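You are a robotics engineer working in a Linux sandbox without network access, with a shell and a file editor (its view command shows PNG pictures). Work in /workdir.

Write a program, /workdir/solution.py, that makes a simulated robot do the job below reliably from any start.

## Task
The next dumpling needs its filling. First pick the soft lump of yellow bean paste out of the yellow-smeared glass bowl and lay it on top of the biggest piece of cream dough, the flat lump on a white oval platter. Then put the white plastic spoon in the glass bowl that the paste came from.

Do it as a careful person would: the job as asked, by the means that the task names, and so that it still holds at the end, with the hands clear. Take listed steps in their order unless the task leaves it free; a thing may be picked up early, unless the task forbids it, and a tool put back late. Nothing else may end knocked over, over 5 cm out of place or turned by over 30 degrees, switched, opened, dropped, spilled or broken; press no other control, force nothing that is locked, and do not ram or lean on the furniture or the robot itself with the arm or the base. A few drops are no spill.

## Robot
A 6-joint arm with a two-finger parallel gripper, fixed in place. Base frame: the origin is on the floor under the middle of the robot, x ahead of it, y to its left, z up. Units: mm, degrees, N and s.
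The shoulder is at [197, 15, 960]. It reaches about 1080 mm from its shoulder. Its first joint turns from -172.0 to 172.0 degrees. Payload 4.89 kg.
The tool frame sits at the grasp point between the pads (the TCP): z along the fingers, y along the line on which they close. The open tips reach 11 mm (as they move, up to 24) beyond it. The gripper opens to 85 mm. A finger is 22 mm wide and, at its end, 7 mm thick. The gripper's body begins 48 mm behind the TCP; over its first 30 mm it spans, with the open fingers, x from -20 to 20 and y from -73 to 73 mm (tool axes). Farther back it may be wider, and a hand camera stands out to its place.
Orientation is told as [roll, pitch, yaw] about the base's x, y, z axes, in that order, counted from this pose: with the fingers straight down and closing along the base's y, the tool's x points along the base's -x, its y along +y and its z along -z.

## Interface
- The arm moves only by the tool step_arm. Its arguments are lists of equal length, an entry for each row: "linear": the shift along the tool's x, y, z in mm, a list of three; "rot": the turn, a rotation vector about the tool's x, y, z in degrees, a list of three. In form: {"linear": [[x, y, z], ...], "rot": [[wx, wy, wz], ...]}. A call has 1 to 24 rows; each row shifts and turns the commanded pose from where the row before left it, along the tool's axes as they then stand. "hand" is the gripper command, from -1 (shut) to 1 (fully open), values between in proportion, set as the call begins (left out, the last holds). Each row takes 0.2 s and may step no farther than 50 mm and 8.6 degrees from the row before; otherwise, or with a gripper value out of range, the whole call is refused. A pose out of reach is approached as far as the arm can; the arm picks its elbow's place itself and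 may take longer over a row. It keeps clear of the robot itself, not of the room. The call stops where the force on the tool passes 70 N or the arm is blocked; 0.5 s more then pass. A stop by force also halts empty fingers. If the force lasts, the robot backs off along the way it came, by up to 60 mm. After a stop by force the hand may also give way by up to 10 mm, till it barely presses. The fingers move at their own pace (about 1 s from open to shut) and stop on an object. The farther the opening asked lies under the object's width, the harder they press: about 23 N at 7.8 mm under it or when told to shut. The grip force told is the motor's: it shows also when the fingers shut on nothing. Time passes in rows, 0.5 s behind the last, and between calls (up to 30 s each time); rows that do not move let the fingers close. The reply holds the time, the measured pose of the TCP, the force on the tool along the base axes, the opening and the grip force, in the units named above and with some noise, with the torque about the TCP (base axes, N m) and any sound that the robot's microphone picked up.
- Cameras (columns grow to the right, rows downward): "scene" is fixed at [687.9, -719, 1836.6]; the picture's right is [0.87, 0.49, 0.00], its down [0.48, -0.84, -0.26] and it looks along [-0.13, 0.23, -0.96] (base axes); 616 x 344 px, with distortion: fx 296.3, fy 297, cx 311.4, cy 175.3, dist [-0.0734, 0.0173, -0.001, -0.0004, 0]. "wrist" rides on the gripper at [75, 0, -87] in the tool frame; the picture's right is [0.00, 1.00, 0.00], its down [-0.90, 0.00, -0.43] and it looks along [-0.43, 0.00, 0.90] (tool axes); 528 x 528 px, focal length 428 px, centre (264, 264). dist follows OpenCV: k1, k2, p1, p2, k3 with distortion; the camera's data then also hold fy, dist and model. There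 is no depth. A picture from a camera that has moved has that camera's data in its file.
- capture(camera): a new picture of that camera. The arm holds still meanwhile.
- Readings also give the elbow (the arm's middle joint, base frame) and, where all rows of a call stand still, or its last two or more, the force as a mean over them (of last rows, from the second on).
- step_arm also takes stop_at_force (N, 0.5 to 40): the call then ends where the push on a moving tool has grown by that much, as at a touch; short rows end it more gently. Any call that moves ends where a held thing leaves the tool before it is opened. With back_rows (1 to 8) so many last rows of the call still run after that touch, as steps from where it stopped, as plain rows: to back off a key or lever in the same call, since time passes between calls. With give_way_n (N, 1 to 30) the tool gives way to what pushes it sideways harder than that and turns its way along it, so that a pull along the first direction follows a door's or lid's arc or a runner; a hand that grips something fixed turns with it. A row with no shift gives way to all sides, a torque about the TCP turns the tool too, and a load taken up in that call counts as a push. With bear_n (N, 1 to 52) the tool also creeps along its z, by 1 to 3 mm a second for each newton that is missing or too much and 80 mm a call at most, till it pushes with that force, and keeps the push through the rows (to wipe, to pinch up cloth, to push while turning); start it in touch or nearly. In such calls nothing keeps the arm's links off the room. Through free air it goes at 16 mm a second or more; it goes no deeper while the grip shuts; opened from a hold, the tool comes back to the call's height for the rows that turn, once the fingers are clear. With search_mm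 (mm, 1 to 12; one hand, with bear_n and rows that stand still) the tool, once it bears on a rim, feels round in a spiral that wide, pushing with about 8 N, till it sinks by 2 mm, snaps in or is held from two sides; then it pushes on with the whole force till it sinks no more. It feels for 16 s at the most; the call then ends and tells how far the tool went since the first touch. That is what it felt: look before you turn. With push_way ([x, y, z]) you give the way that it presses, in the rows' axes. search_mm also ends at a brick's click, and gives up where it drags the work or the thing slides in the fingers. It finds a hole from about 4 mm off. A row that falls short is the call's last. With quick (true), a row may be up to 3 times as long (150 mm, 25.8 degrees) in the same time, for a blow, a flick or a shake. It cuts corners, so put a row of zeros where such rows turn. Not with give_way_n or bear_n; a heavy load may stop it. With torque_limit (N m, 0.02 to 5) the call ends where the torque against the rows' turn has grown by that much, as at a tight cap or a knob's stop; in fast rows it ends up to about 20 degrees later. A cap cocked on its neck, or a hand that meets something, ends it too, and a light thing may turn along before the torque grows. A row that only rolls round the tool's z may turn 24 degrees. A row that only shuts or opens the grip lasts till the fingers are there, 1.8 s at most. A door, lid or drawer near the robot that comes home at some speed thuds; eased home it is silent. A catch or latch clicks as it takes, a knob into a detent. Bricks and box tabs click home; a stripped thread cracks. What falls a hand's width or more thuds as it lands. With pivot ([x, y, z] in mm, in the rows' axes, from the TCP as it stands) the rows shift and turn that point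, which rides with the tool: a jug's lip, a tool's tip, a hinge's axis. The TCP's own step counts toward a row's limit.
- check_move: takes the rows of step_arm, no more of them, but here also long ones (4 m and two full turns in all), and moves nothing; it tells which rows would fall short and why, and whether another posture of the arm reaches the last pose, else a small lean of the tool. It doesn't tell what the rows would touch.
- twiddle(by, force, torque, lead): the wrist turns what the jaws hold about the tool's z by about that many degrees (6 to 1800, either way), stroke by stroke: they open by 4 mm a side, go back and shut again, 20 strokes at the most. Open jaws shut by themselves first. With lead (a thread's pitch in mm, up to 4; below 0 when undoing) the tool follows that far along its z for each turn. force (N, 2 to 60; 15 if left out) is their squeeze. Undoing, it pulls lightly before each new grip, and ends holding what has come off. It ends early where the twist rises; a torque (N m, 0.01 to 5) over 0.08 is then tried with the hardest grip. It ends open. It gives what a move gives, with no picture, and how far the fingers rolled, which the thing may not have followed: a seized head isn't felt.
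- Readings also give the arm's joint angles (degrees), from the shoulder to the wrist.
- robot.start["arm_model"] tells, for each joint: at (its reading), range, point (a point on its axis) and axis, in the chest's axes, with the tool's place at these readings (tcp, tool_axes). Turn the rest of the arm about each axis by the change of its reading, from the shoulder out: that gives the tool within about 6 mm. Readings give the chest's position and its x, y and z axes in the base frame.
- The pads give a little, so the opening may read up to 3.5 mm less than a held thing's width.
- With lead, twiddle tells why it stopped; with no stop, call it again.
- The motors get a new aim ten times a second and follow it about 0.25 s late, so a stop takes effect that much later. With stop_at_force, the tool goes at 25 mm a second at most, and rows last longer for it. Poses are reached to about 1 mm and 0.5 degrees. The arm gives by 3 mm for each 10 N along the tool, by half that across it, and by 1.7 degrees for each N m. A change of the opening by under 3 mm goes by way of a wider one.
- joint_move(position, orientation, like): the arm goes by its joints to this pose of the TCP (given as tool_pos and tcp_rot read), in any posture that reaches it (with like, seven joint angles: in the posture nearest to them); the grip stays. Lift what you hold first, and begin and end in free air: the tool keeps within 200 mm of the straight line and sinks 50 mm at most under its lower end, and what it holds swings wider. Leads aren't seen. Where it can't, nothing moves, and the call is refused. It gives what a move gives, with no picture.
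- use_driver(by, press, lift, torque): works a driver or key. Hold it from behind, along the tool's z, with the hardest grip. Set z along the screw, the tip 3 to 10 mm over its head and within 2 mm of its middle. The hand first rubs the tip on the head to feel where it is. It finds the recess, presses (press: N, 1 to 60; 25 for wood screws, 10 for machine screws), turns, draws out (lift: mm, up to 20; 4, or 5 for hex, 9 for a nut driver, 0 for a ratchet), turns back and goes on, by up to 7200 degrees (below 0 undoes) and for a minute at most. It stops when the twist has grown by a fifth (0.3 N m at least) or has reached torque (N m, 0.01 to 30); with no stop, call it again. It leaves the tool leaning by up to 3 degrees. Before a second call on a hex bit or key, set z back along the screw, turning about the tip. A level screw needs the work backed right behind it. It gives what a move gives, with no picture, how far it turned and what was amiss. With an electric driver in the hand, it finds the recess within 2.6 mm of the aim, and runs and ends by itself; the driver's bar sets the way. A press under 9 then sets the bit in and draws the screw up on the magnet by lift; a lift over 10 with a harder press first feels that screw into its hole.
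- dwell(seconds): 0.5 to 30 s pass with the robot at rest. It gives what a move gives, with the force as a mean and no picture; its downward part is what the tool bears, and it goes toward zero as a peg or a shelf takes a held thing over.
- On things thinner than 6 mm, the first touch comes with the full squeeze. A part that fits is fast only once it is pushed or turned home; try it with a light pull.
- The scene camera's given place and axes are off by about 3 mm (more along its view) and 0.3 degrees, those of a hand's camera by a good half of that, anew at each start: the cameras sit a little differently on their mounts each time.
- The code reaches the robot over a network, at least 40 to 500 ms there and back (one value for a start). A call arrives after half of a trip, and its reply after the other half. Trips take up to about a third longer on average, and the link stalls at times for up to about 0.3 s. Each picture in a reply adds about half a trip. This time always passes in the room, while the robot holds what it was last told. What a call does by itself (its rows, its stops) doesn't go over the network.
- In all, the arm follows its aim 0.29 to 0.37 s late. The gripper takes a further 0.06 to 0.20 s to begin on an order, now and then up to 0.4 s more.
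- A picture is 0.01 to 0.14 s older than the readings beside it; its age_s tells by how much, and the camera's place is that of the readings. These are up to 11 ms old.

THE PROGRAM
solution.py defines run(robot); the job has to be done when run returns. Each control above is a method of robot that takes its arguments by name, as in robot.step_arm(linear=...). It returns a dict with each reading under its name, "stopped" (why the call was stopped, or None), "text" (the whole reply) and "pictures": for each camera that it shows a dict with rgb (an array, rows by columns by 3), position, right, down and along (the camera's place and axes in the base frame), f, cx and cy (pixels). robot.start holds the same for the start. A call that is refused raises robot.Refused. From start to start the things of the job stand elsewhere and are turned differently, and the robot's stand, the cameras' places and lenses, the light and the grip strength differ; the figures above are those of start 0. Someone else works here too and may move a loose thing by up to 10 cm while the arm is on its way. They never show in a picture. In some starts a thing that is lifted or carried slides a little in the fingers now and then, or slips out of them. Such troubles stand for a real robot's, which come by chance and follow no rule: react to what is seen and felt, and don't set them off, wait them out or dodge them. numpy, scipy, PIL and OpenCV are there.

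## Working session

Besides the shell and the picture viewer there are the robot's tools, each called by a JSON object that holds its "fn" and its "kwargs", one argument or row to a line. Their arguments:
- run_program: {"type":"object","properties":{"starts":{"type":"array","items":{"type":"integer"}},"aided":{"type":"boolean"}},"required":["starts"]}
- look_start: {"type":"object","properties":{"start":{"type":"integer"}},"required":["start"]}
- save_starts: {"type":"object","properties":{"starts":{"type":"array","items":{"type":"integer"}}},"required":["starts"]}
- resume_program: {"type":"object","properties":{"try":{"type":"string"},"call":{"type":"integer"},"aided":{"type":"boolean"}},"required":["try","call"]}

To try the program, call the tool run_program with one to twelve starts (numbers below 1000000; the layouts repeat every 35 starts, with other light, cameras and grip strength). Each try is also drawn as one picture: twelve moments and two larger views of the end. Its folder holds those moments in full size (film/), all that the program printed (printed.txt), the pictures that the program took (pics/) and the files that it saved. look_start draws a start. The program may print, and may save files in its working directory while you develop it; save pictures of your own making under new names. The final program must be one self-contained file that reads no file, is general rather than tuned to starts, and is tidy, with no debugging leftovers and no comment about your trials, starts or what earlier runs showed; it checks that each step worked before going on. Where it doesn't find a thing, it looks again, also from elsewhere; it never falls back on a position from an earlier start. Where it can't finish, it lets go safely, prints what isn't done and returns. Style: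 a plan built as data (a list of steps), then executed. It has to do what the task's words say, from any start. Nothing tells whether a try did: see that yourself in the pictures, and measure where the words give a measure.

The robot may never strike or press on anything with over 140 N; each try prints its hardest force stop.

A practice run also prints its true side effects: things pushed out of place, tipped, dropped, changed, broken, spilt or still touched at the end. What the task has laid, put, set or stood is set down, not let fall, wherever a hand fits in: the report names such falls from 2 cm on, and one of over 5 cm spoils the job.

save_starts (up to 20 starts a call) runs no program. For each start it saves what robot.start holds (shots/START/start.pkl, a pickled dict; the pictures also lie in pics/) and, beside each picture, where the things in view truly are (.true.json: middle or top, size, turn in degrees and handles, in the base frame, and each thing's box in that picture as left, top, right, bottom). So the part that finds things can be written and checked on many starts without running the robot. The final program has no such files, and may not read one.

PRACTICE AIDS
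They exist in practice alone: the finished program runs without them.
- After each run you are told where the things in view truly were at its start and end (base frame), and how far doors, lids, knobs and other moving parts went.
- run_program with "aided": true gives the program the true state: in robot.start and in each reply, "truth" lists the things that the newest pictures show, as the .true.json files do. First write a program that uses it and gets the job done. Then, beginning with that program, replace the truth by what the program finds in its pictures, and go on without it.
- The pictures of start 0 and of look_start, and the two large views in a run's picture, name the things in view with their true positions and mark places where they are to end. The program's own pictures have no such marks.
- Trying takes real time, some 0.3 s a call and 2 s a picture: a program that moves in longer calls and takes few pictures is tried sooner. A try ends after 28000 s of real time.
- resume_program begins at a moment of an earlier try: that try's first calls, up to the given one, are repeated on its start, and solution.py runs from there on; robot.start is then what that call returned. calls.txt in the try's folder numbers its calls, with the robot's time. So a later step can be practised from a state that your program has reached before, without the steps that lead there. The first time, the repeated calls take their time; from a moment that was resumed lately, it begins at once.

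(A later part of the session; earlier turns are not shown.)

View /tmp/a.png

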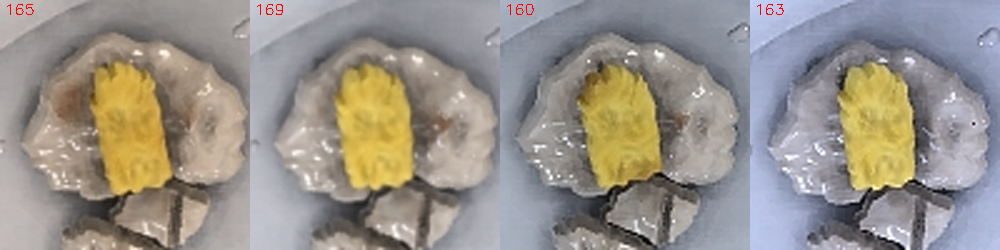

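```bash
cd /workdir; ls; ls dev; cat dev/build.sh; cat dev/p4_job.py
```

```text
__pycache__
dev
pics
runs
shots
solution.py
start0
tab.py
aided.py
base.py
build.sh
data.py
drop.py
ev_scene.py
ev_wrist.py
exp_head.py
final.py
final_v1.py
final_v2.py
final_v3.py
geo.py
harness.py
mislay.py
mont.py
p1_geometry.py
p2_vision.py
p3_arm.py
p4_job.bak
p4_job.py
pasteonly.py
pics.py
quiet.py
show.py
spoondrop.py
stats.py
stick.py
watch.py
#!/bin/bash
cd /workdir; cat dev/p1_geometry.py dev/p2_vision.py dev/p3_arm.py dev/p4_job.py > dev/final.py
if [ "$1" = final ]; then cp dev/final.py solution.py; else cat dev/final.py dev/harness.py "$@" > solution.py; fi
python3 -m py_compile solution.py && wc -l solution.py
# ---------------------------------------------------------------- the job

HIGH_LOOK, LOW_LOOK = 300.0, 175.0      # from the hand camera to what it looks at
FREE_HEIGHT = 120.0                     # of the fingertips, when the empty hand travels
LAST_STRETCH = 12 * UP                  # every grip and release ends straight down
MARGIN = 12.0                           # wished for between the hand and the dishes
PINCH_ROOM = 11.0                       # by which the open fingers are wider than the lump
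TIP_GAP = 1.2                           # under the fingertips as they pinch
ROOMY = 150.0                           # from the bowl's middle, where any pinch has room
DOUGH_SPREAD = 65.0                     # from the big piece's middle, past the small ones
SPOON_REST_TILT = 13.0
DRAG = 65.0                             # by which a hemmed-in spoon is drawn into the open

Option = namedtuple("Option", "cost pose entry opening closed pull", defaults=[None, 0 * UP])


class Job:
    """What is known of the room, and the steps of the job."""

    def __init__(self, robot):
        self.robot, self.arm = robot, Arm(robot)
        self.attempt = 0                # how often the step at hand has failed
        self.counter, self.counter_felt = USUAL_COUNTER, False
        self.height_correction = 0.0
        self.stone = {}
        self.scene_correction = np.zeros(3)
        self.places = {}
        self.platter_rim = self.other_dishes = np.empty((0, 3))
        self.held = None                # the thing in the hand,
        self.taken = None               # the option by which it was gripped
        self.grip = None                # and where it is in the tool frame
        self.failed = []                # poses at which a grip or a release did not work
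        self.squeeze = 0.897            # opening on the paste, as a share of its width

    # ---- looking

    def view_of(self, camera, picture=None):
        picture = picture or self.robot.capture(camera=camera)["pictures"][camera]
        if camera not in self.stone:
            self.stone[camera] = stone_colour(picture["rgb"])
        if camera == "scene":
            return View(picture, self.stone[camera], self.scene_correction)
        view = View(picture, self.stone[camera])
        for side in (1, -1):
            view.hide(to_world(self.arm.pose, finger_points(self.arm.opening) * [1, side, 1]))
        return view

    def look_pose(self, target, distance, side=0.0):
        past_lump = 22 if self.held is PASTE else 0
        seen_at = CAMERA_AT + [past_lump, side, 0] + distance * SIGHT
        for tilt in range(-5, 46, 3):
            pose = Pose(np.zeros(3), self.arm.outward(target), tilt)
            pose = shifted(pose, target - to_world(pose, seen_at))
            if self.arm.reaches(pose):
                return pose
        return None

    def look(self, target, distance=HIGH_LOOK, side=0.0):
        pose = self.look_pose(target, distance, side)
        if pose is None:
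            raise Setback("the place to look at is out of reach")
        self.arm.travel(pose, 25.0 if self.held else 40.0)
        view = self.view_of("wrist")
        if self.held is PASTE:
            half = self.arm.opening / 2
            view.hide(to_world(self.arm.pose, list(product((-22, 22), (-half, half), (12, 28)))))
        return view

    def expected(self, thing):
        """Where the thing was last seen; failing that, at the dough or amid the fixed picture."""
        picture = self.robot.start["pictures"]["scene"]
        middle = level_crossing(np.array(picture["position"]), np.array(picture["along"]),
                                self.counter)
        return at_height(self.places.get(thing, self.places.get(DOUGH, middle)),
                         self.counter + thing.height)

    def spot(self, thing, view, near, radius):
        """Look for the thing in this view and note its place."""
        found = thing.find(view, near, radius)
        if found:
            self.places[thing] = found.at
        return found

    def spot_in_scene(self, thing, scene):
        return self.spot(thing, scene, self.expected(thing), thing.range)

    def spot_by_hand(self, thing, near, radius):
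        if not self.look_pose(near, HIGH_LOOK):
            return None
        self.rise(FREE_HEIGHT)
        return self.spot(thing, self.look(near), near, radius)

    def search(self, thing):
        """Look for a missing thing from all round, and wherever the fixed camera hints at it."""
        middle = self.expected(thing)
        for shift in [0 * UP, *(160 * direction(np.arange(0, 360, 60)))]:
            if self.spot_by_hand(thing, middle + shift, 150):
                return
            hint = thing.find(self.view_of("scene"), middle, thing.range)
            if hint and self.spot_by_hand(thing, at_height(hint.at, middle[2]), 60):
                return
        raise Setback(f"the {thing.name} is not to be seen")

    def locate(self, thing, distance=HIGH_LOOK):
        """Bring the thing into the middle of the hand camera's view; returns it and the view."""
        if thing not in self.places:
            self.search(thing)
        for side in (0, 0, 30, -30):
            aim = self.places[thing]
            view = self.look(aim, distance, side)
            found = self.spot(thing, view, aim, 120)
            if found and apart(found.at, aim) < 30:
                return found, view
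            if not found:
                self.search(thing)
                distance = HIGH_LOOK
        raise Setback(f"the {thing.name} cannot be seen clearly")

    def look_past_glass(self, target, side):
        """Look from beside the target, on the side away from the bowl."""
        across = direction(self.arm.outward(target) + 90)
        return self.look(target, side=np.copysign(side, (self.expected(BOWL) - target) @ across))

    def second_look(self, view, target):
        """Note the bowl if this view has it, then look from beside."""
        self.spot(BOWL, view, at_height(target, self.counter + BOWL_HEIGHT), 190)
        return self.look_past_glass(target, 70)

    def lies_at(self, thing, support, height, leeway):
        """Whether the thing, taken to be at this height, lies at the middle of its support."""
        self.rise(FREE_HEIGHT)
        found, view = self.locate(thing)
        middle = self.expected(support)
        if apart(found.at, middle) > 150:
            return False
        under = self.spot(support, view, middle, 120) or self.locate(support)[0]
        if apart(under.at, middle) < 15:    # not moved, and it was seen better while bare
            self.places[support] = middle
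        resting = level_crossing(view.eye, found.at - view.eye, self.counter + height)
        return apart(resting, self.places[support]) < leeway

    # ---- choosing and making moves

    def dishes(self):
        bowl = [bowl_wall(self.expected(BOWL))] if BOWL in self.places else []
        return cKDTree(np.concatenate([self.other_dishes, *bowl]))

    def choose(self, options, dearest=np.inf):
        """The cheapest option in reach, counting want of room and likeness to failed ones."""
        dishes = self.dishes()
        best, least = None, dearest
        for option in sorted(options, key=lambda option: option.cost):
            pose = option.pose
            if option.cost >= least:
                break
            way = [pose, shifted(pose, option.pull)]
            way += [backed(shifted(pose, LAST_STRETCH), back) for back in (0, 20, 40, 70)]
            if not all(map(self.arm.reaches, way + self.arm.line_to(option.entry, 40))):
                continue
            hand = hand_points(option.opening)
            room = dishes.query(np.concatenate([to_world(stop, hand) for stop in way]),
                                distance_upper_bound=MARGIN)[0].min()
            repeats = sum(alike(pose, failed) for failed in self.failed)
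            cost = option.cost + 8 * max(MARGIN - room, 0) + 40 * repeats
            if room > 3 and cost < least:
                best, least = option, cost
        if best is None:
            raise Setback("there is no way to get the hand there")
        return best

    def raised(self, pose, height):
        """The pose drawn back along the fingers till their tips are so high over the counter."""
        lack = self.counter + height - tips_height(pose, self.arm.opening)
        return backed(pose, max(lack, 0) / np.cos(np.radians(pose.tilt)))

    def rise(self, height, step=20.0):
        goal = self.arm.drawn_in(self.raised(self.arm.aim, height))
        if np.linalg.norm(goal.at - self.arm.aim.at) > 2:
            self.arm.move(goal, step)

    def pick_option(self, cost, pose, opening, closed=None):
        entry = self.raised(shifted(pose, LAST_STRETCH), FREE_HEIGHT)
        return Option(cost, pose, entry, opening, closed)

    def hover(self, option):
        """Come down along the fingers to a little short of a grip, and look from there."""
        self.arm.set_opening(option.opening)
        self.arm.move(option.entry)
        if self.arm.feel(backed(shifted(option.pose, LAST_STRETCH), 50), 4.0, 5.0):
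            self.failed.append(option.pose)
            raise Setback("something is in the hand's way")
        return self.view_of("wrist")

    def lower(self, pose, force, overshoot):
        """Go on to the pose and past it until a touch; returns how far above it that came."""
        touched = (self.arm.feel(shifted(pose, LAST_STRETCH), force + 1, 5.0)
                   or self.arm.feel(shifted(pose, -overshoot * UP), force, 2.0))
        return self.arm.pose.at[2] - pose.at[2] if touched else None

    def release(self, opening):
        self.arm.set_opening(opening)
        if self.held is PASTE:          # slowly, lest a clinging lump be flung aside
            self.arm.move(backed(self.arm.aim, 30), 1.4)
        self.held = None
        self.rise(FREE_HEIGHT, 15.0)

    def put_back(self):
        """Set down what is in the hand where it was taken."""
        self.arm.travel(self.taken.entry, 25.0)
        self.arm.feel(self.taken.pose, 1.5)
        self.release(self.taken.opening)

    def lost(self, resume):
        thing, self.held = self.held, None
        self.places[thing] = at_height(self.arm.pose.at, self.counter + thing.height)
        return Setback(f"the {thing.name} is not in the hand", resume)

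    # ---- the steps: the room

    def survey(self):
        """Measure the counter's height and take everything's place from the fixed camera."""
        picture = self.robot.start["pictures"]["scene"]
        scene = self.view_of("scene", picture)
        if not self.spot_in_scene(PASTE, scene):
            self.spot_in_scene(DOUGH, scene)
            self.search(PASTE)
        middle = at_height(self.expected(PASTE), self.counter)
        views = [self.look(middle, HIGH_LOOK + 30 * (1 + self.attempt), side) for side in (40, -40)]
        self.counter = counter_height(views, middle)
        self.places[PASTE] = self.expected(PASTE)
        rough = self.spot_in_scene(PASTE, scene)
        exact = rough and find_lump(views[1], rough.at, 20)
        if exact:
            self.scene_correction = exact.at - rough.at
            scene = self.view_of("scene", picture)
        for thing in (PASTE, DOUGH, BOWL, SPOON):
            self.spot_in_scene(thing, scene)
        rims = find_rims(scene, at_height(middle, self.counter + BOWL_HEIGHT), 450)
        bowls = [bowl_wall(at) for at, _ in rims if apart(at, self.expected(BOWL)) > 30]
        platter = at_height(self.expected(DOUGH), self.counter + PLATTER_HEIGHT)
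        self.platter_rim = find_platter_rim(scene, platter)
        self.other_dishes = np.concatenate([self.platter_rim, *bowls])

    def correct_heights(self, by):
        """The first touch tells by how much the hand camera misjudges heights."""
        self.counter, self.counter_felt, self.height_correction = self.counter + by, True, by
        self.places = {thing: at + by * UP for thing, at in self.places.items()}

    # ---- the steps: the paste

    def way_out(self, lump):
        """A short shift away from the bowl, to where an upright pinch has room and is in reach."""
        axis, dishes = long_axis(lump.outline), self.dishes()
        opening = breadth(lump.outline, axis) + PINCH_ROOM
        upright = backed(Pose(lump.at, axis, 0), tip_reach(opening) - LUMP_MIDDLE)
        hand = to_world(upright, hand_points(opening))
        aloft = Pose(upright.at + FREE_HEIGHT * UP, self.arm.outward(lump.at), 0)

        def merit(shift):
            room = dishes.query(hand + shift, distance_upper_bound=2 * MARGIN)[0].min()
            spare = self.arm.posture(shifted(aloft, shift))[0]
            return min(room, 2 * MARGIN) + 0.3 * min(spare, 0) - 0.1 * np.linalg.norm(shift)

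        ways = heading_of(lump.at - self.expected(BOWL)) + np.arange(-75, 76, 15)
        return max((length * way for length in range(20, 91, 5) for way in direction(ways)),
                   key=merit)

    def perch(self, at):
        """The height of the lump's underside if it lies or leans on dough."""
        ground = self.counter + max(platter_ground(self.platter_rim, at)[0], PLATTER_INSIDE[-1, 1])
        underside = at[2] + self.height_correction - LUMP_MIDDLE
        if underside > ground + 4 and apart(at, self.expected(DOUGH)) < DOUGH_SPREAD:
            return min(underside, self.counter + DOUGH_TOP)
        return None

    def underfoot(self, view, at):
        """The ground's slope at the lump, things round it, and the cost of a fingertip on each.
        Dough that is pressed sticks to the finger."""
        dough, perch = self.expected(DOUGH), self.perch(at)
        points = np.concatenate([find_clutter(view, at), dough + 20 * direction(range(0, 360, 2))])
        tolls = np.where(np.hypot(*(points - dough).T[:2]) < DOUGH_SPREAD, 3.0, 0.2)
        if perch:
            return 0 * UP, points, tolls * ((self.counter + DOUGH_TOP - perch) / DOUGH_TOP) ** 2
        return platter_ground(self.platter_rim, at)[1], points, tolls

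    def pinches(self, lump, view, may_drag):
        """Ways to pinch the lump, best square to the ground and across it. Beside the bowl, an
        awkward one serves only to draw the lump into the open, for which a light hold will do."""
        axis, bowl = long_axis(lump.outline), self.expected(BOWL)
        cramped = may_drag and 55 < apart(lump.at, bowl) < ROOMY
        by_dough = apart(lump.at, self.expected(DOUGH)) < DOUGH_SPREAD + 35
        way_out = self.way_out(lump) + 1.5 * UP
        slope, clutter, tolls = self.underfoot(view, lump.at)
        side_seen = LUMP_SIDE * (lump.at - view.eye) / (view.eye[2] - lump.at[2])
        for quarter, skew, tilt, slide in product(range(4), range(-20, 21, 10), range(-30, 31, 5),
                                                  range(-9, 10, 3) if by_dough else [0]):
            square, end_on = axis + 90 * quarter, quarter % 2
            heading, drag = square + skew, cramped and (end_on or abs(tilt) > 15)
            lean = tilt - np.degrees(np.arctan(slope @ direction(heading)))
            opening = breadth(lump.outline, heading) + PINCH_ROOM
            width = breadth(lump.outline, square) - abs(side_seen @ direction(square + 90))
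            closed = width * (self.squeeze - 0.14 * (end_on and not drag))
            tips = lump.at + (np.clip(0.3 * tilt, -6, 6) + slide) * direction(heading)
            pose = backed(Pose(tips, heading, tilt), tip_reach(closed))
            pose = shifted(pose, (lump.at[2] - LUMP_MIDDLE - tips_height(pose, closed)) * UP)
            sight = to_world(backed(pose, 60), CAMERA_AT) - lump.at
            through_glass = (apart(lump.at + sight * BOWL_HEIGHT / sight[2], bowl) - 15
                             < BOWL_RADIUS < apart(lump.at, bowl))
            gaps = np.abs(to_tool(Pose(tips, heading, 0), clutter))[:, :2] - [11, opening / 2 + 7.5]
            cost = (25 * end_on + 0.6 * abs(skew) + abs(lean) + 2 * abs(slide) + 30 * through_glass
                    + tolls @ np.clip(1 - gaps.max(1) / 6, 0, 1) ** 2
                    + 4 * opening * abs(slope @ direction(heading + 90))
                    + 0.03 * abs(wrap(heading - self.arm.outward(lump.at))))
            yield self.pick_option(cost, pose, opening, closed)._replace(pull=way_out * drag)

    def floor_beside(self, at, pose):
        """The height of what the lump lies on: felt with the fingertips, unless it is dough."""
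        if self.perch(at):
            self.arm.move(shifted(pose, LAST_STRETCH), 5.0)
            return self.perch(at) - TIP_GAP
        touch = self.lower(pose, 2.5, 15)
        if touch is None or touch > 11:
            self.failed.append(pose)
            raise Setback("the fingertips did not come down beside the paste")
        floor = tips_height(self.arm.pose, self.arm.opening)
        if not self.counter_felt:
            self.correct_heights(floor - max(at[2] - LUMP_MIDDLE - 1.5, self.counter))
        return floor

    def pinch(self, may_drag):
        self.rise(FREE_HEIGHT)
        lump, view = self.locate(PASTE)
        other_view = self.second_look(view, lump.at)
        other = find_lump(other_view, lump.at, 25)
        if not other:
            raise Setback("the paste is no longer where it was")
        at, miss = crossing([view.eye, other_view.eye], [lump.at, other.at])
        if miss > 5 or not -12 < at[2] - self.counter < 45:
            raise Setback("the two views of the paste disagree")
        self.places[PASTE] = at

        option = self.choose(self.pinches(Patch(at, lump.outline), view, may_drag))
        lump = find_lump(self.hover(option), at, 10)
        if not lump:
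            raise Setback("the paste is no longer where it was")
        correction = np.clip(lump.at - at, -4, 4)       # the bowl's rim may cut off part of it
        floor = self.floor_beside(at, shifted(option.pose, correction))
        lift = floor + TIP_GAP - tips_height(self.arm.aim, option.closed)
        self.arm.move(shifted(self.arm.aim, lift * UP), 3.0)
        self.arm.close_softly(option.opening - PINCH_ROOM, option.closed)
        self.held, self.taken = PASTE, option._replace(pose=self.arm.aim)
        self.grip = to_tool(self.arm.pose, at_height(at + correction, floor + LUMP_MIDDLE))

    def grip_paste(self):
        for may_drag in (True, True, False):
            self.pinch(may_drag)
            if not self.taken.pull.any():
                return
            self.arm.feel(shifted(self.arm.aim, self.taken.pull), 4.0, 5.0)
            self.places[PASTE] = at_height(self.arm.pose.at, self.counter + LUMP_MIDDLE)
            self.release(self.taken.opening)

    def check_paste_held(self):
        """Note where the lump is in the hand; if it has slipped, the next pinch will be firmer."""
        view, pose = self.view_of("wrist"), self.arm.pose
        lump = find_lump(view, to_world(pose, self.grip), 18)
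        if lump:
            self.grip = to_tool(pose, lump.at)
            return
        self.squeeze = max(self.squeeze - 0.04, 0.78)
        if self.attempt:
            self.failed.append(self.taken.pose)
        if shows_paste(view, to_world(pose, [0, 0, tip_reach(self.arm.opening)])):
            self.put_back()
            raise Setback("the paste hung loosely from the fingertips", "grip paste")
        raise self.lost("check paste")

    def lay_paste(self):
        """Carry the lump low and let it go just over the dough. The fingers open along the dough,
        so that the lump stays on it if it clings to one and rolls over."""
        self.rise(BOWL_HEIGHT + 14, 10.0)
        self.check_paste_held()
        dough, _ = self.locate(DOUGH, LOW_LOOK)
        lengthwise, options = direction(long_axis(dough.outline)), []
        for turn in range(-180, 180, 10):
            pose = Pose(np.zeros(3), self.arm.pose.heading + turn, self.taken.pose.tilt)
            lift = self.counter + DOUGH_TOP + 0.7 - tips_height(pose, self.arm.opening)
            pose = shifted(pose, at_height(dough.at - to_world(pose, self.grip), lift))
            cost = 30 * abs(direction(pose.heading) @ lengthwise) + 0.08 * abs(turn)
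            options.append(Option(cost, pose, shifted(pose, 40 * UP), self.arm.opening + 9))
        option = self.choose(options)
        self.arm.move(option.entry, 15.0)
        self.check_paste_held()
        pose = shifted(option.pose, at_height(dough.at - to_world(option.pose, self.grip), 0))
        touch = self.lower(pose, 1.5, 0)
        if touch is not None and touch > 12:
            raise Setback("the hand was stopped above the dough")
        self.places[PASTE] = at_height(dough.at, self.counter + DOUGH_TOP + LUMP_MIDDLE)
        self.release(option.opening)

    def check_paste(self):
        if not self.lies_at(PASTE, DOUGH, DOUGH_TOP + LUMP_MIDDLE, 19):
            raise Setback("the paste does not lie on the dough", "grip paste")

    # ---- the steps: the spoon

    def spoon_grips(self, spoon):
        """Ways to grip the handle: best at the neck, leaning as the hand must at the bowl."""
        bowl = at_height(self.expected(BOWL), self.counter + 115)
        outward = self.arm.outward(bowl)
        needed = next((tilt for tilt in range(14, 27, 2) if self.arm.reaches(
            Pose(bowl + 12 * direction(outward), outward, tilt))), 28)
        for along, opening, flip, lean in product((2, 18, 34, 52), (28, 19), (1, -1),
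                                                  range(-20, 21, 2)):
            point = spoon_points(spoon, [[along, 0, 2]])[0]
            pose = Pose(point, spoon.heading + 90 - 90 * flip, flip * spoon.tilt + lean)
            cost = abs(flip * SPOON_REST_TILT + lean - needed) + along + 2 * (28 - opening)
            yield self.pick_option(cost, backed(pose, tip_reach(opening) - 10), opening)

    def hooks(self, spoon):
        """Ways to set the shut, leaning fingertips in the spoon's hollow or behind its handle."""
        dishes, hand = self.dishes(), hand_points(0)
        for along, way, tilt in product((-42, 55), range(0, 360, 15), (-42, -32, -22, 22, 32, 42)):
            pull = DRAG * direction(way)
            edge = spoon_points(spoon, [[along, 0, -4]])[0] - 8 * direction(way)
            pose = Pose(np.zeros(3), way + 180 * (tilt > 0), tilt)
            pose = shifted(pose, edge - to_world(pose, [np.copysign(11, tilt), 0, tip_reach(0)]))
            finish = to_world(shifted(pose, pull), hand)
            if np.isinf(dishes.query(finish, distance_upper_bound=MARGIN / 2)[0]).all():
                gain = dishes.query(edge + pull + 50 * UP)[0]
                cost = (along > 0) * (20 + 60 * abs(direction(way) @ direction(spoon.heading)))
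                option = self.pick_option(cost + 0.3 * abs(tilt) - gain, pose, 0.0)
                yield option._replace(pull=pull)

    def drag_spoon(self, spoon):
        """Drag the spoon away from the dish that keeps the hand from it."""
        option = self.choose(self.hooks(spoon))
        self.hover(option)
        self.lower(option.pose, 2.0, 20)
        self.places[SPOON] = spoon.at + option.pull / 2
        self.arm.move(shifted(self.arm.aim, option.pull), 5.0, bear_n=2.0)
        self.arm.take_bearings()
        self.rise(FREE_HEIGHT)

    def uncover_spoon(self):
        """Drag the spoon out if it lies under the bowl's overhang."""
        near, bowl = at_height(self.expected(SPOON), self.counter + 5), self.expected(BOWL)
        if apart(near, bowl) < 2 * BOWL_RADIUS:
            view = self.look_past_glass(near, 110)
            view.hide(bowl_wall(bowl))
            spoon = find_spoon(view, near, 100)
            if spoon and apart(spoon.at, bowl) < BOWL_RADIUS + 10:
                self.drag_spoon(spoon)

    def note_spoon_grip(self, spoon):
        self.grip = to_tool(self.arm.pose, spoon_points(spoon, [[0, 0, 0], [50, 0, 0]])) * [1, 0, 1]

    def grip_spoon(self):
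        self.rise(FREE_HEIGHT)
        self.uncover_spoon()
        spoon, view = self.locate(SPOON)
        views = [view, self.second_look(view, spoon.at)]
        spoon, score = fit_spoon(views, spoon._replace(tilt=7.0), (3, 3, 10, 2, 10))
        if score < 0.55:
            raise Setback("the two views of the spoon disagree")
        self.places[SPOON] = spoon.at
        self.spot_in_scene(BOWL, self.view_of("scene"))

        try:
            option = self.choose(self.spoon_grips(spoon), dearest=65)
        except Setback as no_room:
            self.drag_spoon(spoon)
            raise Setback("the spoon lay too near a dish to be gripped") from no_room
        nearer, score = fit_spoon([self.hover(option)], spoon, (3, 3, 2, 2, 2))
        if score < 0.55:
            raise Setback("the spoon is no longer where it was")
        pose = shifted(option.pose, nearer.at - spoon.at)
        touch = self.lower(pose, 2.5, 9)
        if touch is not None and touch > 12:
            self.failed.append(pose)
            raise Setback("the fingertips did not come down beside the handle")
        self.arm.move(backed(self.arm.aim, 1.5))
        self.arm.set_opening(0)
        if not 4 < self.arm.opening < 15:
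            self.failed.append(pose)
            self.release(option.opening)
            raise Setback("the fingers did not close on the handle")
        self.held, self.taken = SPOON, option._replace(pose=self.arm.aim)
        self.note_spoon_grip(nearer)

    def check_spoon_held(self):
        if self.arm.opening < 3:
            raise self.lost("grip spoon")

    def lift_spoon(self):
        """Ease the spoon up and away from what its tip rests against, then lift it."""
        self.check_spoon_held()
        spoon = carried_spoon(self.arm.pose, self.grip)
        self.arm.move(shifted(self.arm.aim, 3 * direction(spoon.heading) + 15 * UP), 6.0)
        self.rise(BOWL_HEIGHT + 30)
        self.check_spoon_held()

    def put_spoon(self):
        """Lower the spoon into the bowl, lying as it will rest, until it touches."""
        self.check_spoon_held()
        self.rise(BOWL_HEIGHT + 30)
        bowl, view = self.locate(BOWL, LOW_LOOK)
        self.check_spoon_held()
        spoon, score = fit_spoon([view], carried_spoon(self.arm.pose, self.grip), (6, 6, 3, 1, 2))
        if score > (0.5 if self.attempt else 0.68):     # against glass, a faint fit misleads
            self.note_spoon_grip(spoon)

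        foot, options = at_height(bowl.at, self.counter), []
        for turn, tilt in product(range(-135, 136, 15), range(-30, 43, 2)):
            pose = Pose(np.zeros(3), self.arm.outward(foot) + turn, tilt)
            spoon = carried_spoon(pose, self.grip)
            if -6 < spoon.tilt < 28:
                pose = shifted(pose, foot + resting_place(spoon) - spoon.at)
                cost = abs(spoon.tilt - SPOON_REST_TILT) + 0.5 * abs(tilt) + 0.1 * abs(turn)
                options.append(Option(cost, pose, shifted(pose, 60 * UP), 22.0))
        option = self.choose(options)
        self.arm.move(option.entry, 15.0)
        touch = self.lower(option.pose, 1.5, 14)
        self.check_spoon_held()
        if touch is None or touch > min(18 + 6 * self.attempt, 32):
            self.failed.append(option.pose)
            self.arm.move(option.entry, 15.0)
            raise Setback("the spoon did not come to rest in the bowl")
        self.places[SPOON] = carried_spoon(self.arm.pose, self.grip).at
        self.release(option.opening)

    def check_spoon(self):
        if not self.lies_at(SPOON, BOWL, BOWL_HEIGHT / 2, 35):
            raise Setback("the spoon does not lie in the bowl", "grip spoon")

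    def leave_safely(self):
        self.rise(FREE_HEIGHT)
        if self.held:
            self.put_back()


Step = namedtuple("Step", "name action goal tries")
PLAN = [
    Step("survey", Job.survey, "find the things", 3),
    Step("grip paste", Job.grip_paste, "pinch the bean paste", 8),
    Step("lay paste", Job.lay_paste, "lay it on the biggest piece of dough", 8),
    Step("check paste", Job.check_paste, "see that it lies there", 7),
    Step("grip spoon", Job.grip_spoon, "grip the spoon", 8),
    Step("lift spoon", Job.lift_spoon, "lift it", 8),
    Step("put spoon", Job.put_spoon, "put it in the paste bowl", 10),
    Step("check spoon", Job.check_spoon, "see that it lies there", 4),
    Step("check again", Job.check_paste, "see that the paste has stayed on the dough", 3),
]


def run(robot):
    job = Job(robot)
    names = [step.name for step in PLAN]
    failures = dict.fromkeys(names, 0)
    index = 0
    while index < len(PLAN):
        step = PLAN[index]
        job.attempt = failures[step.name]
        try:
            step.action(job)
            index += 1
        except Setback as setback:
            print(f"{step.name}: {setback}")
            failures[step.name] += 1
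            index = names.index(setback.resume or step.name)
            if failures[step.name] >= step.tries:
                break
    if index == len(PLAN):
        print("Done: the paste lies on the dough and the spoon in the paste bowl.")
        return
    try:
        job.leave_safely()
    except Setback as setback:
        print(f"leaving: {setback}")
    print("Not done: " + "; ".join(step.goal for step in PLAN[index:]))
```

```bash
cd /workdir; cat dev/p3_arm.py; cat dev/p1_geometry.py
```

```text
# ---------------------------------------------------------------- moving

class Arm:
    """The arm and its gripper, commanded in the base frame."""

    def __init__(self, robot):
        self.robot = robot
        model = robot.start["arm_model"]
        joints, axes = np.array(model["point"]), np.array(model["axis"])
        in_plane = joints - np.outer(joints @ axes[1], axes[1])
        self.base = np.array(robot.start["chest position"]) + joints[0]
        self.span = np.linalg.norm(in_plane[[3, 4]] - in_plane[[1, 3]], axis=1).sum()
        self.offset = (joints[5] - joints[0]) @ axes[1]
        self.wrist_link = abs((joints[6] - joints[5]) @ axes[5])
        self.hand_length = abs((model["tcp"] - joints[5]) @ axes[6])
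        self.reading = robot.start
        self.take_bearings()

    @property
    def pose(self):
        _, pitch, yaw = self.reading["tcp_rot"]
        return Pose(np.array(self.reading["tool_pos"], float), yaw, -pitch)

    @property
    def opening(self):
        return self.reading["grip_width"]

    def take_bearings(self):
        """After a stop the rows count from where the tool is, not from where it was sent."""
        turn = Rotation.from_euler("xyz", self.reading["tcp_rot"], degrees=True)
        self.aim, self.aim_axes = self.pose, turn.as_matrix() @ axes_of(0, 0)

    def outward(self, point):
        return heading_of(point - self.base)

    def posture(self, pose):
        """The arm's length to spare at this pose, and the cosine of the last joint's turn."""
        x, _, z = axes_of(pose.heading, pose.tilt).T
        wrist = pose.at - self.hand_length * z - self.base
        radius = np.hypot(*wrist[:2])
        if radius < 2 * self.offset:
            return 0.0, -1.0
        across = direction(heading_of(wrist) + np.degrees(np.arccos(self.offset / radius)))
        link = np.cross(across, z) / np.linalg.norm(np.cross(across, z))
        stretch = np.linalg.norm(wrist + self.wrist_link * link - self.offset * across)
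        return self.span - 12 - stretch, link @ x

    def reaches(self, pose):
        """Whether the elbow and the last joint stay short of their limits."""
        spare, cosine = self.posture(pose)
        return spare > 0 and cosine > np.cos(np.radians(150))

    def drawn_in(self, pose):
        """The pose, moved toward the base by as much as the arm is too short for it."""
        return shifted(pose, min(self.posture(pose)[0], 0) * direction(self.outward(pose.at)))

    def line_to(self, goal, step):
        """Poses along the straight way, turning so that the wrist does not wind up."""
        ends = [[*p.at, self.outward(p.at) + wrap(p.heading - self.outward(p.at)), p.tilt]
                for p in (self.aim, goal)]
        change = np.subtract(*ends)
        count = int(max(np.linalg.norm(change[:3]) / step, np.linalg.norm(change[3:]) / 7)) + 1
        return [Pose(row[:3], *row[3:]) for row in np.linspace(*ends, count + 1)[1:]]

    def send(self, goal, step, **options):
        """Go straight to the goal; returns why the arm stopped short, if it did."""
        poses = self.line_to(goal, step) + [goal, goal]
        for first in range(0, len(poses), 24):
            linear, rot = [], []
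            for pose in poses[first:first + 24]:
                axes = axes_of(pose.heading, pose.tilt)
                turn = Rotation.from_matrix(self.aim_axes.T @ axes)
                linear.append(((pose.at - self.aim.at) @ self.aim_axes).tolist())
                rot.append(turn.as_rotvec(degrees=True).tolist())
                self.aim, self.aim_axes = pose, axes
            try:
                self.reading = self.robot.step_arm(linear=linear, rot=rot, **options)
            except self.robot.Refused as refusal:
                self.take_bearings()
                raise Setback(f"a move was refused ({refusal})") from refusal
            if self.reading["stopped"]:
                self.take_bearings()
                return self.reading["stopped"]
        miss = np.linalg.norm(self.pose.at - goal.at)
        if miss > 4:
            self.take_bearings()
        if miss > 10:
            raise Setback("the arm fell short of its aim")
        return None

    def move(self, goal, step=35.0, **options):
        """A move on which nothing is to be met."""
        stopped = self.send(goal, step, **options)
        if stopped:
            raise Setback(f"the arm was stopped ({stopped})")

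    def travel(self, goal, step):
        """A move through free air, which starts toward the base if its way is out of reach."""
        if not all(map(self.reaches, self.line_to(goal, step))):
            self.move(shifted(self.aim, -50 * direction(self.outward(self.aim.at))), step)
        self.move(goal, step)

    def feel(self, goal, force, step=3.0):
        """Go on gently until a touch; returns whether there was one."""
        return bool(self.send(goal, step, stop_at_force=force))

    def set_opening(self, opening):
        self.reading = self.robot.step_arm(linear=[[0, 0, 0]], rot=[[0, 0, 0]],
                                           hand=float(np.clip(opening / 42.5 - 1, -1, 1)))

    def close_softly(self, width, opening):
        """Close on something soft by shallow strokes; a deep one would bring a hard squeeze."""
        first, *further = np.arange(opening, max(width - 1.5, opening + 0.1), 1.8)[::-1]
        self.set_opening(first)
        for stroke in further:
            if self.opening > stroke + 0.7:
                self.set_opening(stroke + 11)
                self.set_opening(stroke)


"""Lay the bean paste on the big piece of dough, then put the spoon in the paste bowl.

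The fixed camera gives rough places, the hand camera fine ones just before each
grip and release, and every last approach is guarded by touch. Units: mm, degrees.
"""
from collections import namedtuple
from itertools import product

import cv2
import numpy as np
from scipy.spatial import cKDTree
from scipy.spatial.transform import Rotation

# Sizes of the things; heights count from the counter, whose own height is measured.
USUAL_COUNTER = 800.0
LUMP_MIDDLE, LUMP_SIDE = 5.5, 8.0
DOUGH_MIDDLE, DOUGH_TOP = 12.0, 17.0
PLATTER_HEIGHT, PLATTER_AREA = 36.0, 63000.0
PLATTER_INSIDE = np.array([(0, PLATTER_HEIGHT), (58, 5.5)])             # from the rim, height
BOWL_RADIUS, BOWL_HEIGHT = 84.5, 64.0
BOWL_INSIDE = np.array([(0, 4.5), (29, 4.5), (38, 7.5), (48, 12), (57, 18.5), (65, 29),
                        (71.5, 40.5), (82, 64)])                        # radius, height
SPOON_SIDE = np.array([(-64.5, 2), (-62, 5.5), (-58, 9.2), (-50, 13.4), (-40, 15), (-31, 13.7),
                       (-23, 9.7), (-17, 5.2), (-9, 4.1), (9, 4.1), (30, 4.9), (55, 5.6),
                       (64.5, 4.2)])                                    # along, half width
SPOON_KEEL = np.array([(-64.5, -3), (-52, -8), (-40, -10), (-25, -7), (0, -2), (64.5, -2)])

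UP = np.array([0.0, 0.0, 1.0])
CAMERA_AT = np.array([75.0, 0.0, -87.0])
SIGHT = np.array([-0.34, 0.0, 0.94])    # from the hand camera, just past the fingers

Pose = namedtuple("Pose", "at heading tilt")
Patch = namedtuple("Patch", "at outline", defaults=[None])
Spoon = namedtuple("Spoon", "at heading tilt")


class Setback(Exception):
    """A step did not work out; the plan goes on from the step named, if one is."""

    def __init__(self, reason, resume=None):
        super().__init__(reason)
        self.resume = resume


# ---------------------------------------------------------------- geometry

def wrap(angle):
    return (angle + 180.0) % 360.0 - 180.0


def direction(heading, rise=0.0):
    """Unit vectors for compass headings and angles of rise."""
    h, r = np.broadcast_arrays(np.radians(heading), np.radians(rise))
    return np.stack([np.cos(h) * np.cos(r), np.sin(h) * np.cos(r), np.sin(r)], -1)


def heading_of(vector):
    return np.degrees(np.arctan2(vector[1], vector[0]))


def apart(a, b):
    """Horizontal distance."""
    return float(np.hypot(a[0] - b[0], a[1] - b[1]))


def breadth(points, heading):
    """Extent of the points across this heading."""
    return np.ptp(points @ direction(heading + 90))


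def long_axis(points):
    return min(range(0, 180, 3), key=lambda heading: breadth(points, heading))


def at_height(point, z):
    return np.array([point[0], point[1], z], float)


def axes_of(heading, tilt):
    """Tool axes as columns: fingers down, then swung by tilt toward the heading."""
    return np.stack([-direction(heading, tilt), direction(heading + 90),
                     direction(heading, tilt - 90)], -1)


def to_world(pose, points):
    return pose.at + np.asarray(points, float) @ axes_of(pose.heading, pose.tilt).T


def to_tool(pose, points):
    return (points - pose.at) @ axes_of(pose.heading, pose.tilt)


def shifted(pose, by):
    return pose._replace(at=pose.at + by)


def backed(pose, distance):
    """The pose drawn back along the fingers."""
    return pose._replace(at=to_world(pose, [0, 0, -distance]))


def alike(a, b):
    """Whether two poses put the fingers in much the same place, whichever finger goes where."""
    _, closing, pointing = np.sum(axes_of(a.heading, a.tilt) * axes_of(b.heading, b.tilt), 0)
    return apart(a.at, b.at) < 30 and abs(closing) > 0.7 and pointing > np.cos(np.radians(12))


def tip_reach(opening):
    """How far the fingertips stand beyond the TCP; they swing on links."""
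    return 0.945 * np.sqrt(57.15 ** 2 - (opening / 2 - 4.9) ** 2) - 29.6


def tips_height(pose, opening):
    return to_world(pose, [[x, 0, tip_reach(opening)] for x in (-11, 11)])[:, 2].min()


def finger_points(opening):
    """Points of the finger on the tool's +y side, with its linkage."""
    inner, tip, knuckle = opening / 2, tip_reach(opening), 58 + 0.18 * opening
    back = np.array([(11, inner + 7.5, tip), (11, inner + 8, tip - 14), (13, inner + 14, tip - 32),
                     (19, inner + 24, tip - 46), (19, knuckle, -62), (19, knuckle, -74)])
    levels = np.concatenate([np.linspace(a, b, 4) for a, b in zip(back, back[1:])])
    return np.array([(side * x, across, z) for x, y, z in levels for side in (-1, 0, 1)
                     for across in np.linspace(inner, y, 3)])


def hand_points(opening):
    """Points of the whole hand in the tool frame: fingers, body, side box and camera."""
    finger = finger_points(opening)
    body = [39 * direction(a) + [0, 0, z] for a in range(0, 360, 15) for z in range(-150, -59, 10)]
    boxes = [list(product(*np.linspace(low, high, 5).T)) for low, high in
             (((-56, -21, -118), (-30, 21, -74)), ((60, -15, -116), (91, 15, -80)))]
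    return np.concatenate([finger, finger * [1, -1, 1], body, *boxes])


def spoon_points(spoon, local):
    """Places (along, across, up) of the spoon in the base frame; poses may be arrays."""
    axes = np.stack([direction(spoon.heading, spoon.tilt), direction(spoon.heading + 90),
                     direction(spoon.heading, spoon.tilt + 90)], -2)
    return np.asarray(spoon.at)[..., None, :] + np.asarray(local, float) @ axes


def spoon_outline(count):
    """Points round the spoon and their outward normals, in its own axes."""
    along, half = SPOON_SIDE.T
    side = np.stack([along, half, np.interp(along, [-40, -17], [-2, 0])], 1)
    loop = np.concatenate([side, side[::-1] * [1, -1, 1], side[:1]])
    steps = np.linalg.norm(np.diff(loop, axis=0), axis=1)
    run = np.concatenate([[0], np.cumsum(steps)])
    marks = (np.arange(count) * run[-1] / count - steps[-1] / 2) % run[-1]
    points = np.stack([np.interp(marks, run, column) for column in loop.T], 1)
    tangents = np.roll(points, -1, 0) - np.roll(points, 1, 0)
    normals = np.cross(UP, tangents)
    return points, normals / np.linalg.norm(normals, axis=1, keepdims=True)


def carried_spoon(pose, grip):
    """The spoon's pose, from the places of its middle and its handle in the tool frame."""
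    middle, handle = to_world(pose, grip)
    axis = (handle - middle) / np.linalg.norm(handle - middle)
    return Spoon(middle, heading_of(axis), np.degrees(np.arcsin(axis[2])))


def resting_place(spoon):
    """Where the middle of a spoon, so turned, lies in the bowl, counted from the bowl's foot."""
    along, up = SPOON_KEEL.T
    slides = np.arange(-20.0, 31.0)[:, None] * direction(spoon.heading)
    keel = spoon_points(spoon._replace(at=slides), np.stack([along, 0 * along, up], 1))
    lifts = np.max(np.interp(np.linalg.norm(keel[..., :2], axis=-1), *BOWL_INSIDE.T)
                   - keel[..., 2], axis=1)
    return slides[np.argmin(lifts)] + lifts.min() * UP


def bowl_wall(rim):
    """Points of the wall of the bowl that has the middle of its rim here."""
    radii = np.linspace(48, BOWL_INSIDE[-1, 0], 18)
    return np.concatenate([rim + (radius + 1.5) * direction(np.arange(0, 360, 2.0))
                           + (np.interp(radius, *BOWL_INSIDE.T) - BOWL_HEIGHT) * UP
                           for radius in radii])


def platter_ground(rim, point):
    """Height and upward slope of the platter with this rim at a point; nought off the platter."""
    polygon = rim[:, :2].astype(np.float32)
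    depths = [cv2.pointPolygonTest(polygon, (point[:2] + step).tolist(), True) if len(rim) else -1
              for step in ((0, 0), (10, 0), (0, 10), (-10, 0), (0, -10))]
    heights = np.interp(depths, *PLATTER_INSIDE.T) * (depths[0] > 0)
    return heights[0], np.append(heights[1:3] - heights[3:], 0) / 20


def level_crossing(eye, sight, z):
    """Where a line of sight passes this height."""
    return eye + sight * (z - eye[2]) / sight[2]


def crossing(eyes, points):
    """Where two lines of sight meet, and by how much they miss each other."""
    rays = [(p - e) / np.linalg.norm(p - e) for e, p in zip(eyes, points)]
    s, t = np.linalg.lstsq(np.stack([rays[0], -rays[1]], 1), eyes[1] - eyes[0], rcond=None)[0]
    a, b = eyes[0] + s * rays[0], eyes[1] + t * rays[1]
    return (a + b) / 2, float(np.linalg.norm(a - b))
```

```bash
cd /workdir; cat /tmp/t63.py; echo ----; cat /tmp/ends.py; echo ----; cat dev/harness.py; echo ----; cat dev/pasteonly.py; echo ----; cat dev/spoondrop.py; ls runs | tail -30
```

```text
import sys,glob,numpy as np,cv2
from PIL import Image
out=[]
for r in sys.argv[1:]:
    P=sorted(glob.glob('/workdir/runs/'+r+'/pics/*wrist.png'))
    a=np.array(Image.open(P[-1]).convert('RGB'))[170:270,214:314]
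    im=cv2.resize(a,(250,250),interpolation=cv2.INTER_CUBIC)
    cv2.putText(im,r.split('start')[-1],(4,14),0,0.5,(255,0,0),1); out.append(im)
while len(out)%4: out.append(np.zeros_like(out[0]))
Image.fromarray(np.vstack([np.hstack(out[i:i+4]) for i in range(0,len(out),4)])).save('/tmp/a.png')
----
import sys,glob,numpy as np,cv2
from PIL import Image
out=[]
for r in sorted(glob.glob('/workdir/runs/'+sys.argv[1]+'_start*')):
    P=sorted(glob.glob(r+'/pics/*wrist.png'))
    a=np.array(Image.open(P[-1]).convert('RGB'))[145:305,184:344]
    b=np.array(Image.open(P[-2]).convert('RGB'))[65:385,104:424]
    im=np.hstack([cv2.resize(a,(200,200),interpolation=cv2.INTER_CUBIC),cv2.resize(b,(200,200),interpolation=cv2.INTER_AREA)])
    cv2.putText(im,r.split('start')[-1],(4,14),0,0.5,(255,0,0),1); out.append(im)
while len(out)%3: out.append(np.zeros_like(out[0]))
Image.fromarray(np.vstack([np.hstack(out[i:i+3]) for i in range(0,len(out),3)])).save('/tmp/a.png')
----


# ---- practice harness (not part of the final program)
import pickle as _pk, time as _tm, sys as _sys, traceback as _tb, builtins as _bi
_dbg=open('debug.txt','w'); _LOG=[]
np.set_printoptions(legacy='1.25',precision=1,suppress=True,linewidth=200)
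def _d(*a): _bi.print(*a,file=_dbg,flush=True)
def print(*a): _bi.print(*a); _d('PRINT',*a)
def _stack(): return '/'.join(f.name for f in _tb.extract_stack()[:-2] if f.name in vars(Job) or f.name in vars(Arm))
class _Robot:
    def __init__(s,r): s.r=r; s.start=r.start; s.Refused=r.Refused; s.last=r.start; s.truth={}; s.n=0; s.note(r.start)
    def note(s,r):
        for t in r.get('truth') or []:
            n=t['name']
            if n in('bean paste lump','dough lump','plastic spoon','glass paste bowl'):
                if n not in s.truth or np.linalg.norm(np.subtract(t['centre'],s.truth[n]['centre']))>2: _d('      TRUE',n,t['centre'],t.get('yaw'),t.get('tilt'))
                s.truth[n]=t
    def step_arm(s,**k):
        r=s.r.step_arm(**k); s.last=r; s.n+=1
        _d(s.n,f"t={r['time_s']}",_stack(),len(k['linear']),{a:round(b,2) for a,b in k.items() if a not in('linear','rot')},r['tool_pos'],r['tcp_rot'],'w',r['grip_width'],r['grip_force'],'F',r['force'],r['stopped'] or '',[l for l in r['text'].split('\n') if 'sound' in l.lower()] or '')
        return r
    def capture(s,camera):
        r=s.r.capture(camera=camera); s.n+=1; _d(s.n,'PIC',len(_LOG),camera,_stack()); s.note(r)
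        _LOG.append(dict(tag=_stack().split('/')[0],cam=camera,pic=r['pictures'][camera],truth=dict(s.truth),width=s.last['grip_width'],p=s.last['tool_pos'],rpy=s.last['tcp_rot']))
        return r
def _wrap(f,show):
    def g(*a,**k):
        r=f(*a,**k); _d('      ',f.__name__,show(a,r)); return r
    g.__name__=f.__name__; return g
_at=lambda r: None if r is None else (r.at,)+tuple(round(float(x),1) for x in r[1:] if x is not None and np.ndim(x)==0)
find_lump=_wrap(find_lump,lambda a,r:(a[1],a[2],'->',_at(r),None if r is None else np.array(cv2.minAreaRect(r.outline[:,:2].astype(np.float32))[1])))
fit_spoon=_wrap(fit_spoon,lambda a,r:(len(a[0]),_at(r[0]),round(r[1],2)))
counter_height=_wrap(counter_height,lambda a,r:r)
crossing=_wrap(crossing,lambda a,r:r)
find_rims=_wrap(find_rims,lambda a,r:[(x[:2],round(float(y),3)) for x,y in r])
Job.spot=_wrap(Job.spot,lambda a,r:(a[1].name,a[3],a[4],'->',_at(r)))
Job.choose=_wrap(Job.choose,lambda a,r:(round(r.cost,1),_at(r.pose),round(r.opening,1),r.closed,'counter',round(a[0].counter,1)))
Job.lower=_wrap(Job.lower,lambda a,r:r)
_run=run
def run(robot):
    try: _run(_Robot(robot))
    finally: _pk.dump(_LOG,open('log.pkl','wb'))
_lc=level_crossing
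def level_crossing(e,s,z):
    r=_lc(e,s,z)
    if 'lies_at' in _tb.extract_stack()[-2].name: _d('       resting',r)
    return r
----
del PLAN[4:]
----

# practice only: spoon alone, lost beside the bowl
_look=Job.look; _dropped=set()
def _look2(self,target,distance=HIGH_LOOK,side=0.0):
    if self.held is SPOON and self.held.name not in _dropped:
        _dropped.add(self.held.name)
        rs=np.random.default_rng(int(abs(sum(self.robot.start['tool_pos'])*10))+7)
        way=self.arm.line_to(self.look_pose(target,distance,side),5.); d=rs.uniform(*DROP_AT)
        self.arm.move(min(way,key=lambda p:abs(apart(p.at,target)-d)),25.)
        self.arm.set_opening(self.arm.opening+12); self.arm.set_opening(0)
        print('DROP',self.held.name,round(d),self.arm.pose.at); self.arm.take_bearings()
        raise Setback('forced')
    return _look(self,target,distance,side)
_look2.__name__='look'; Job.look=_look2
DROP_AT=(75,120)
079_start1
079_start11
079_start13
079_start16
079_start17
079_start6
080_start151
080_start152
080_start153
080_start154
080_start155
080_start156
080_start157
080_start158
080_start159
080_start160
080_start161
080_start162
081_start163
081_start164
081_start165
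081_start166
081_start167
081_start168
081_start169
081_start170
081_start171
081_start172
081_start173
081_start174
```

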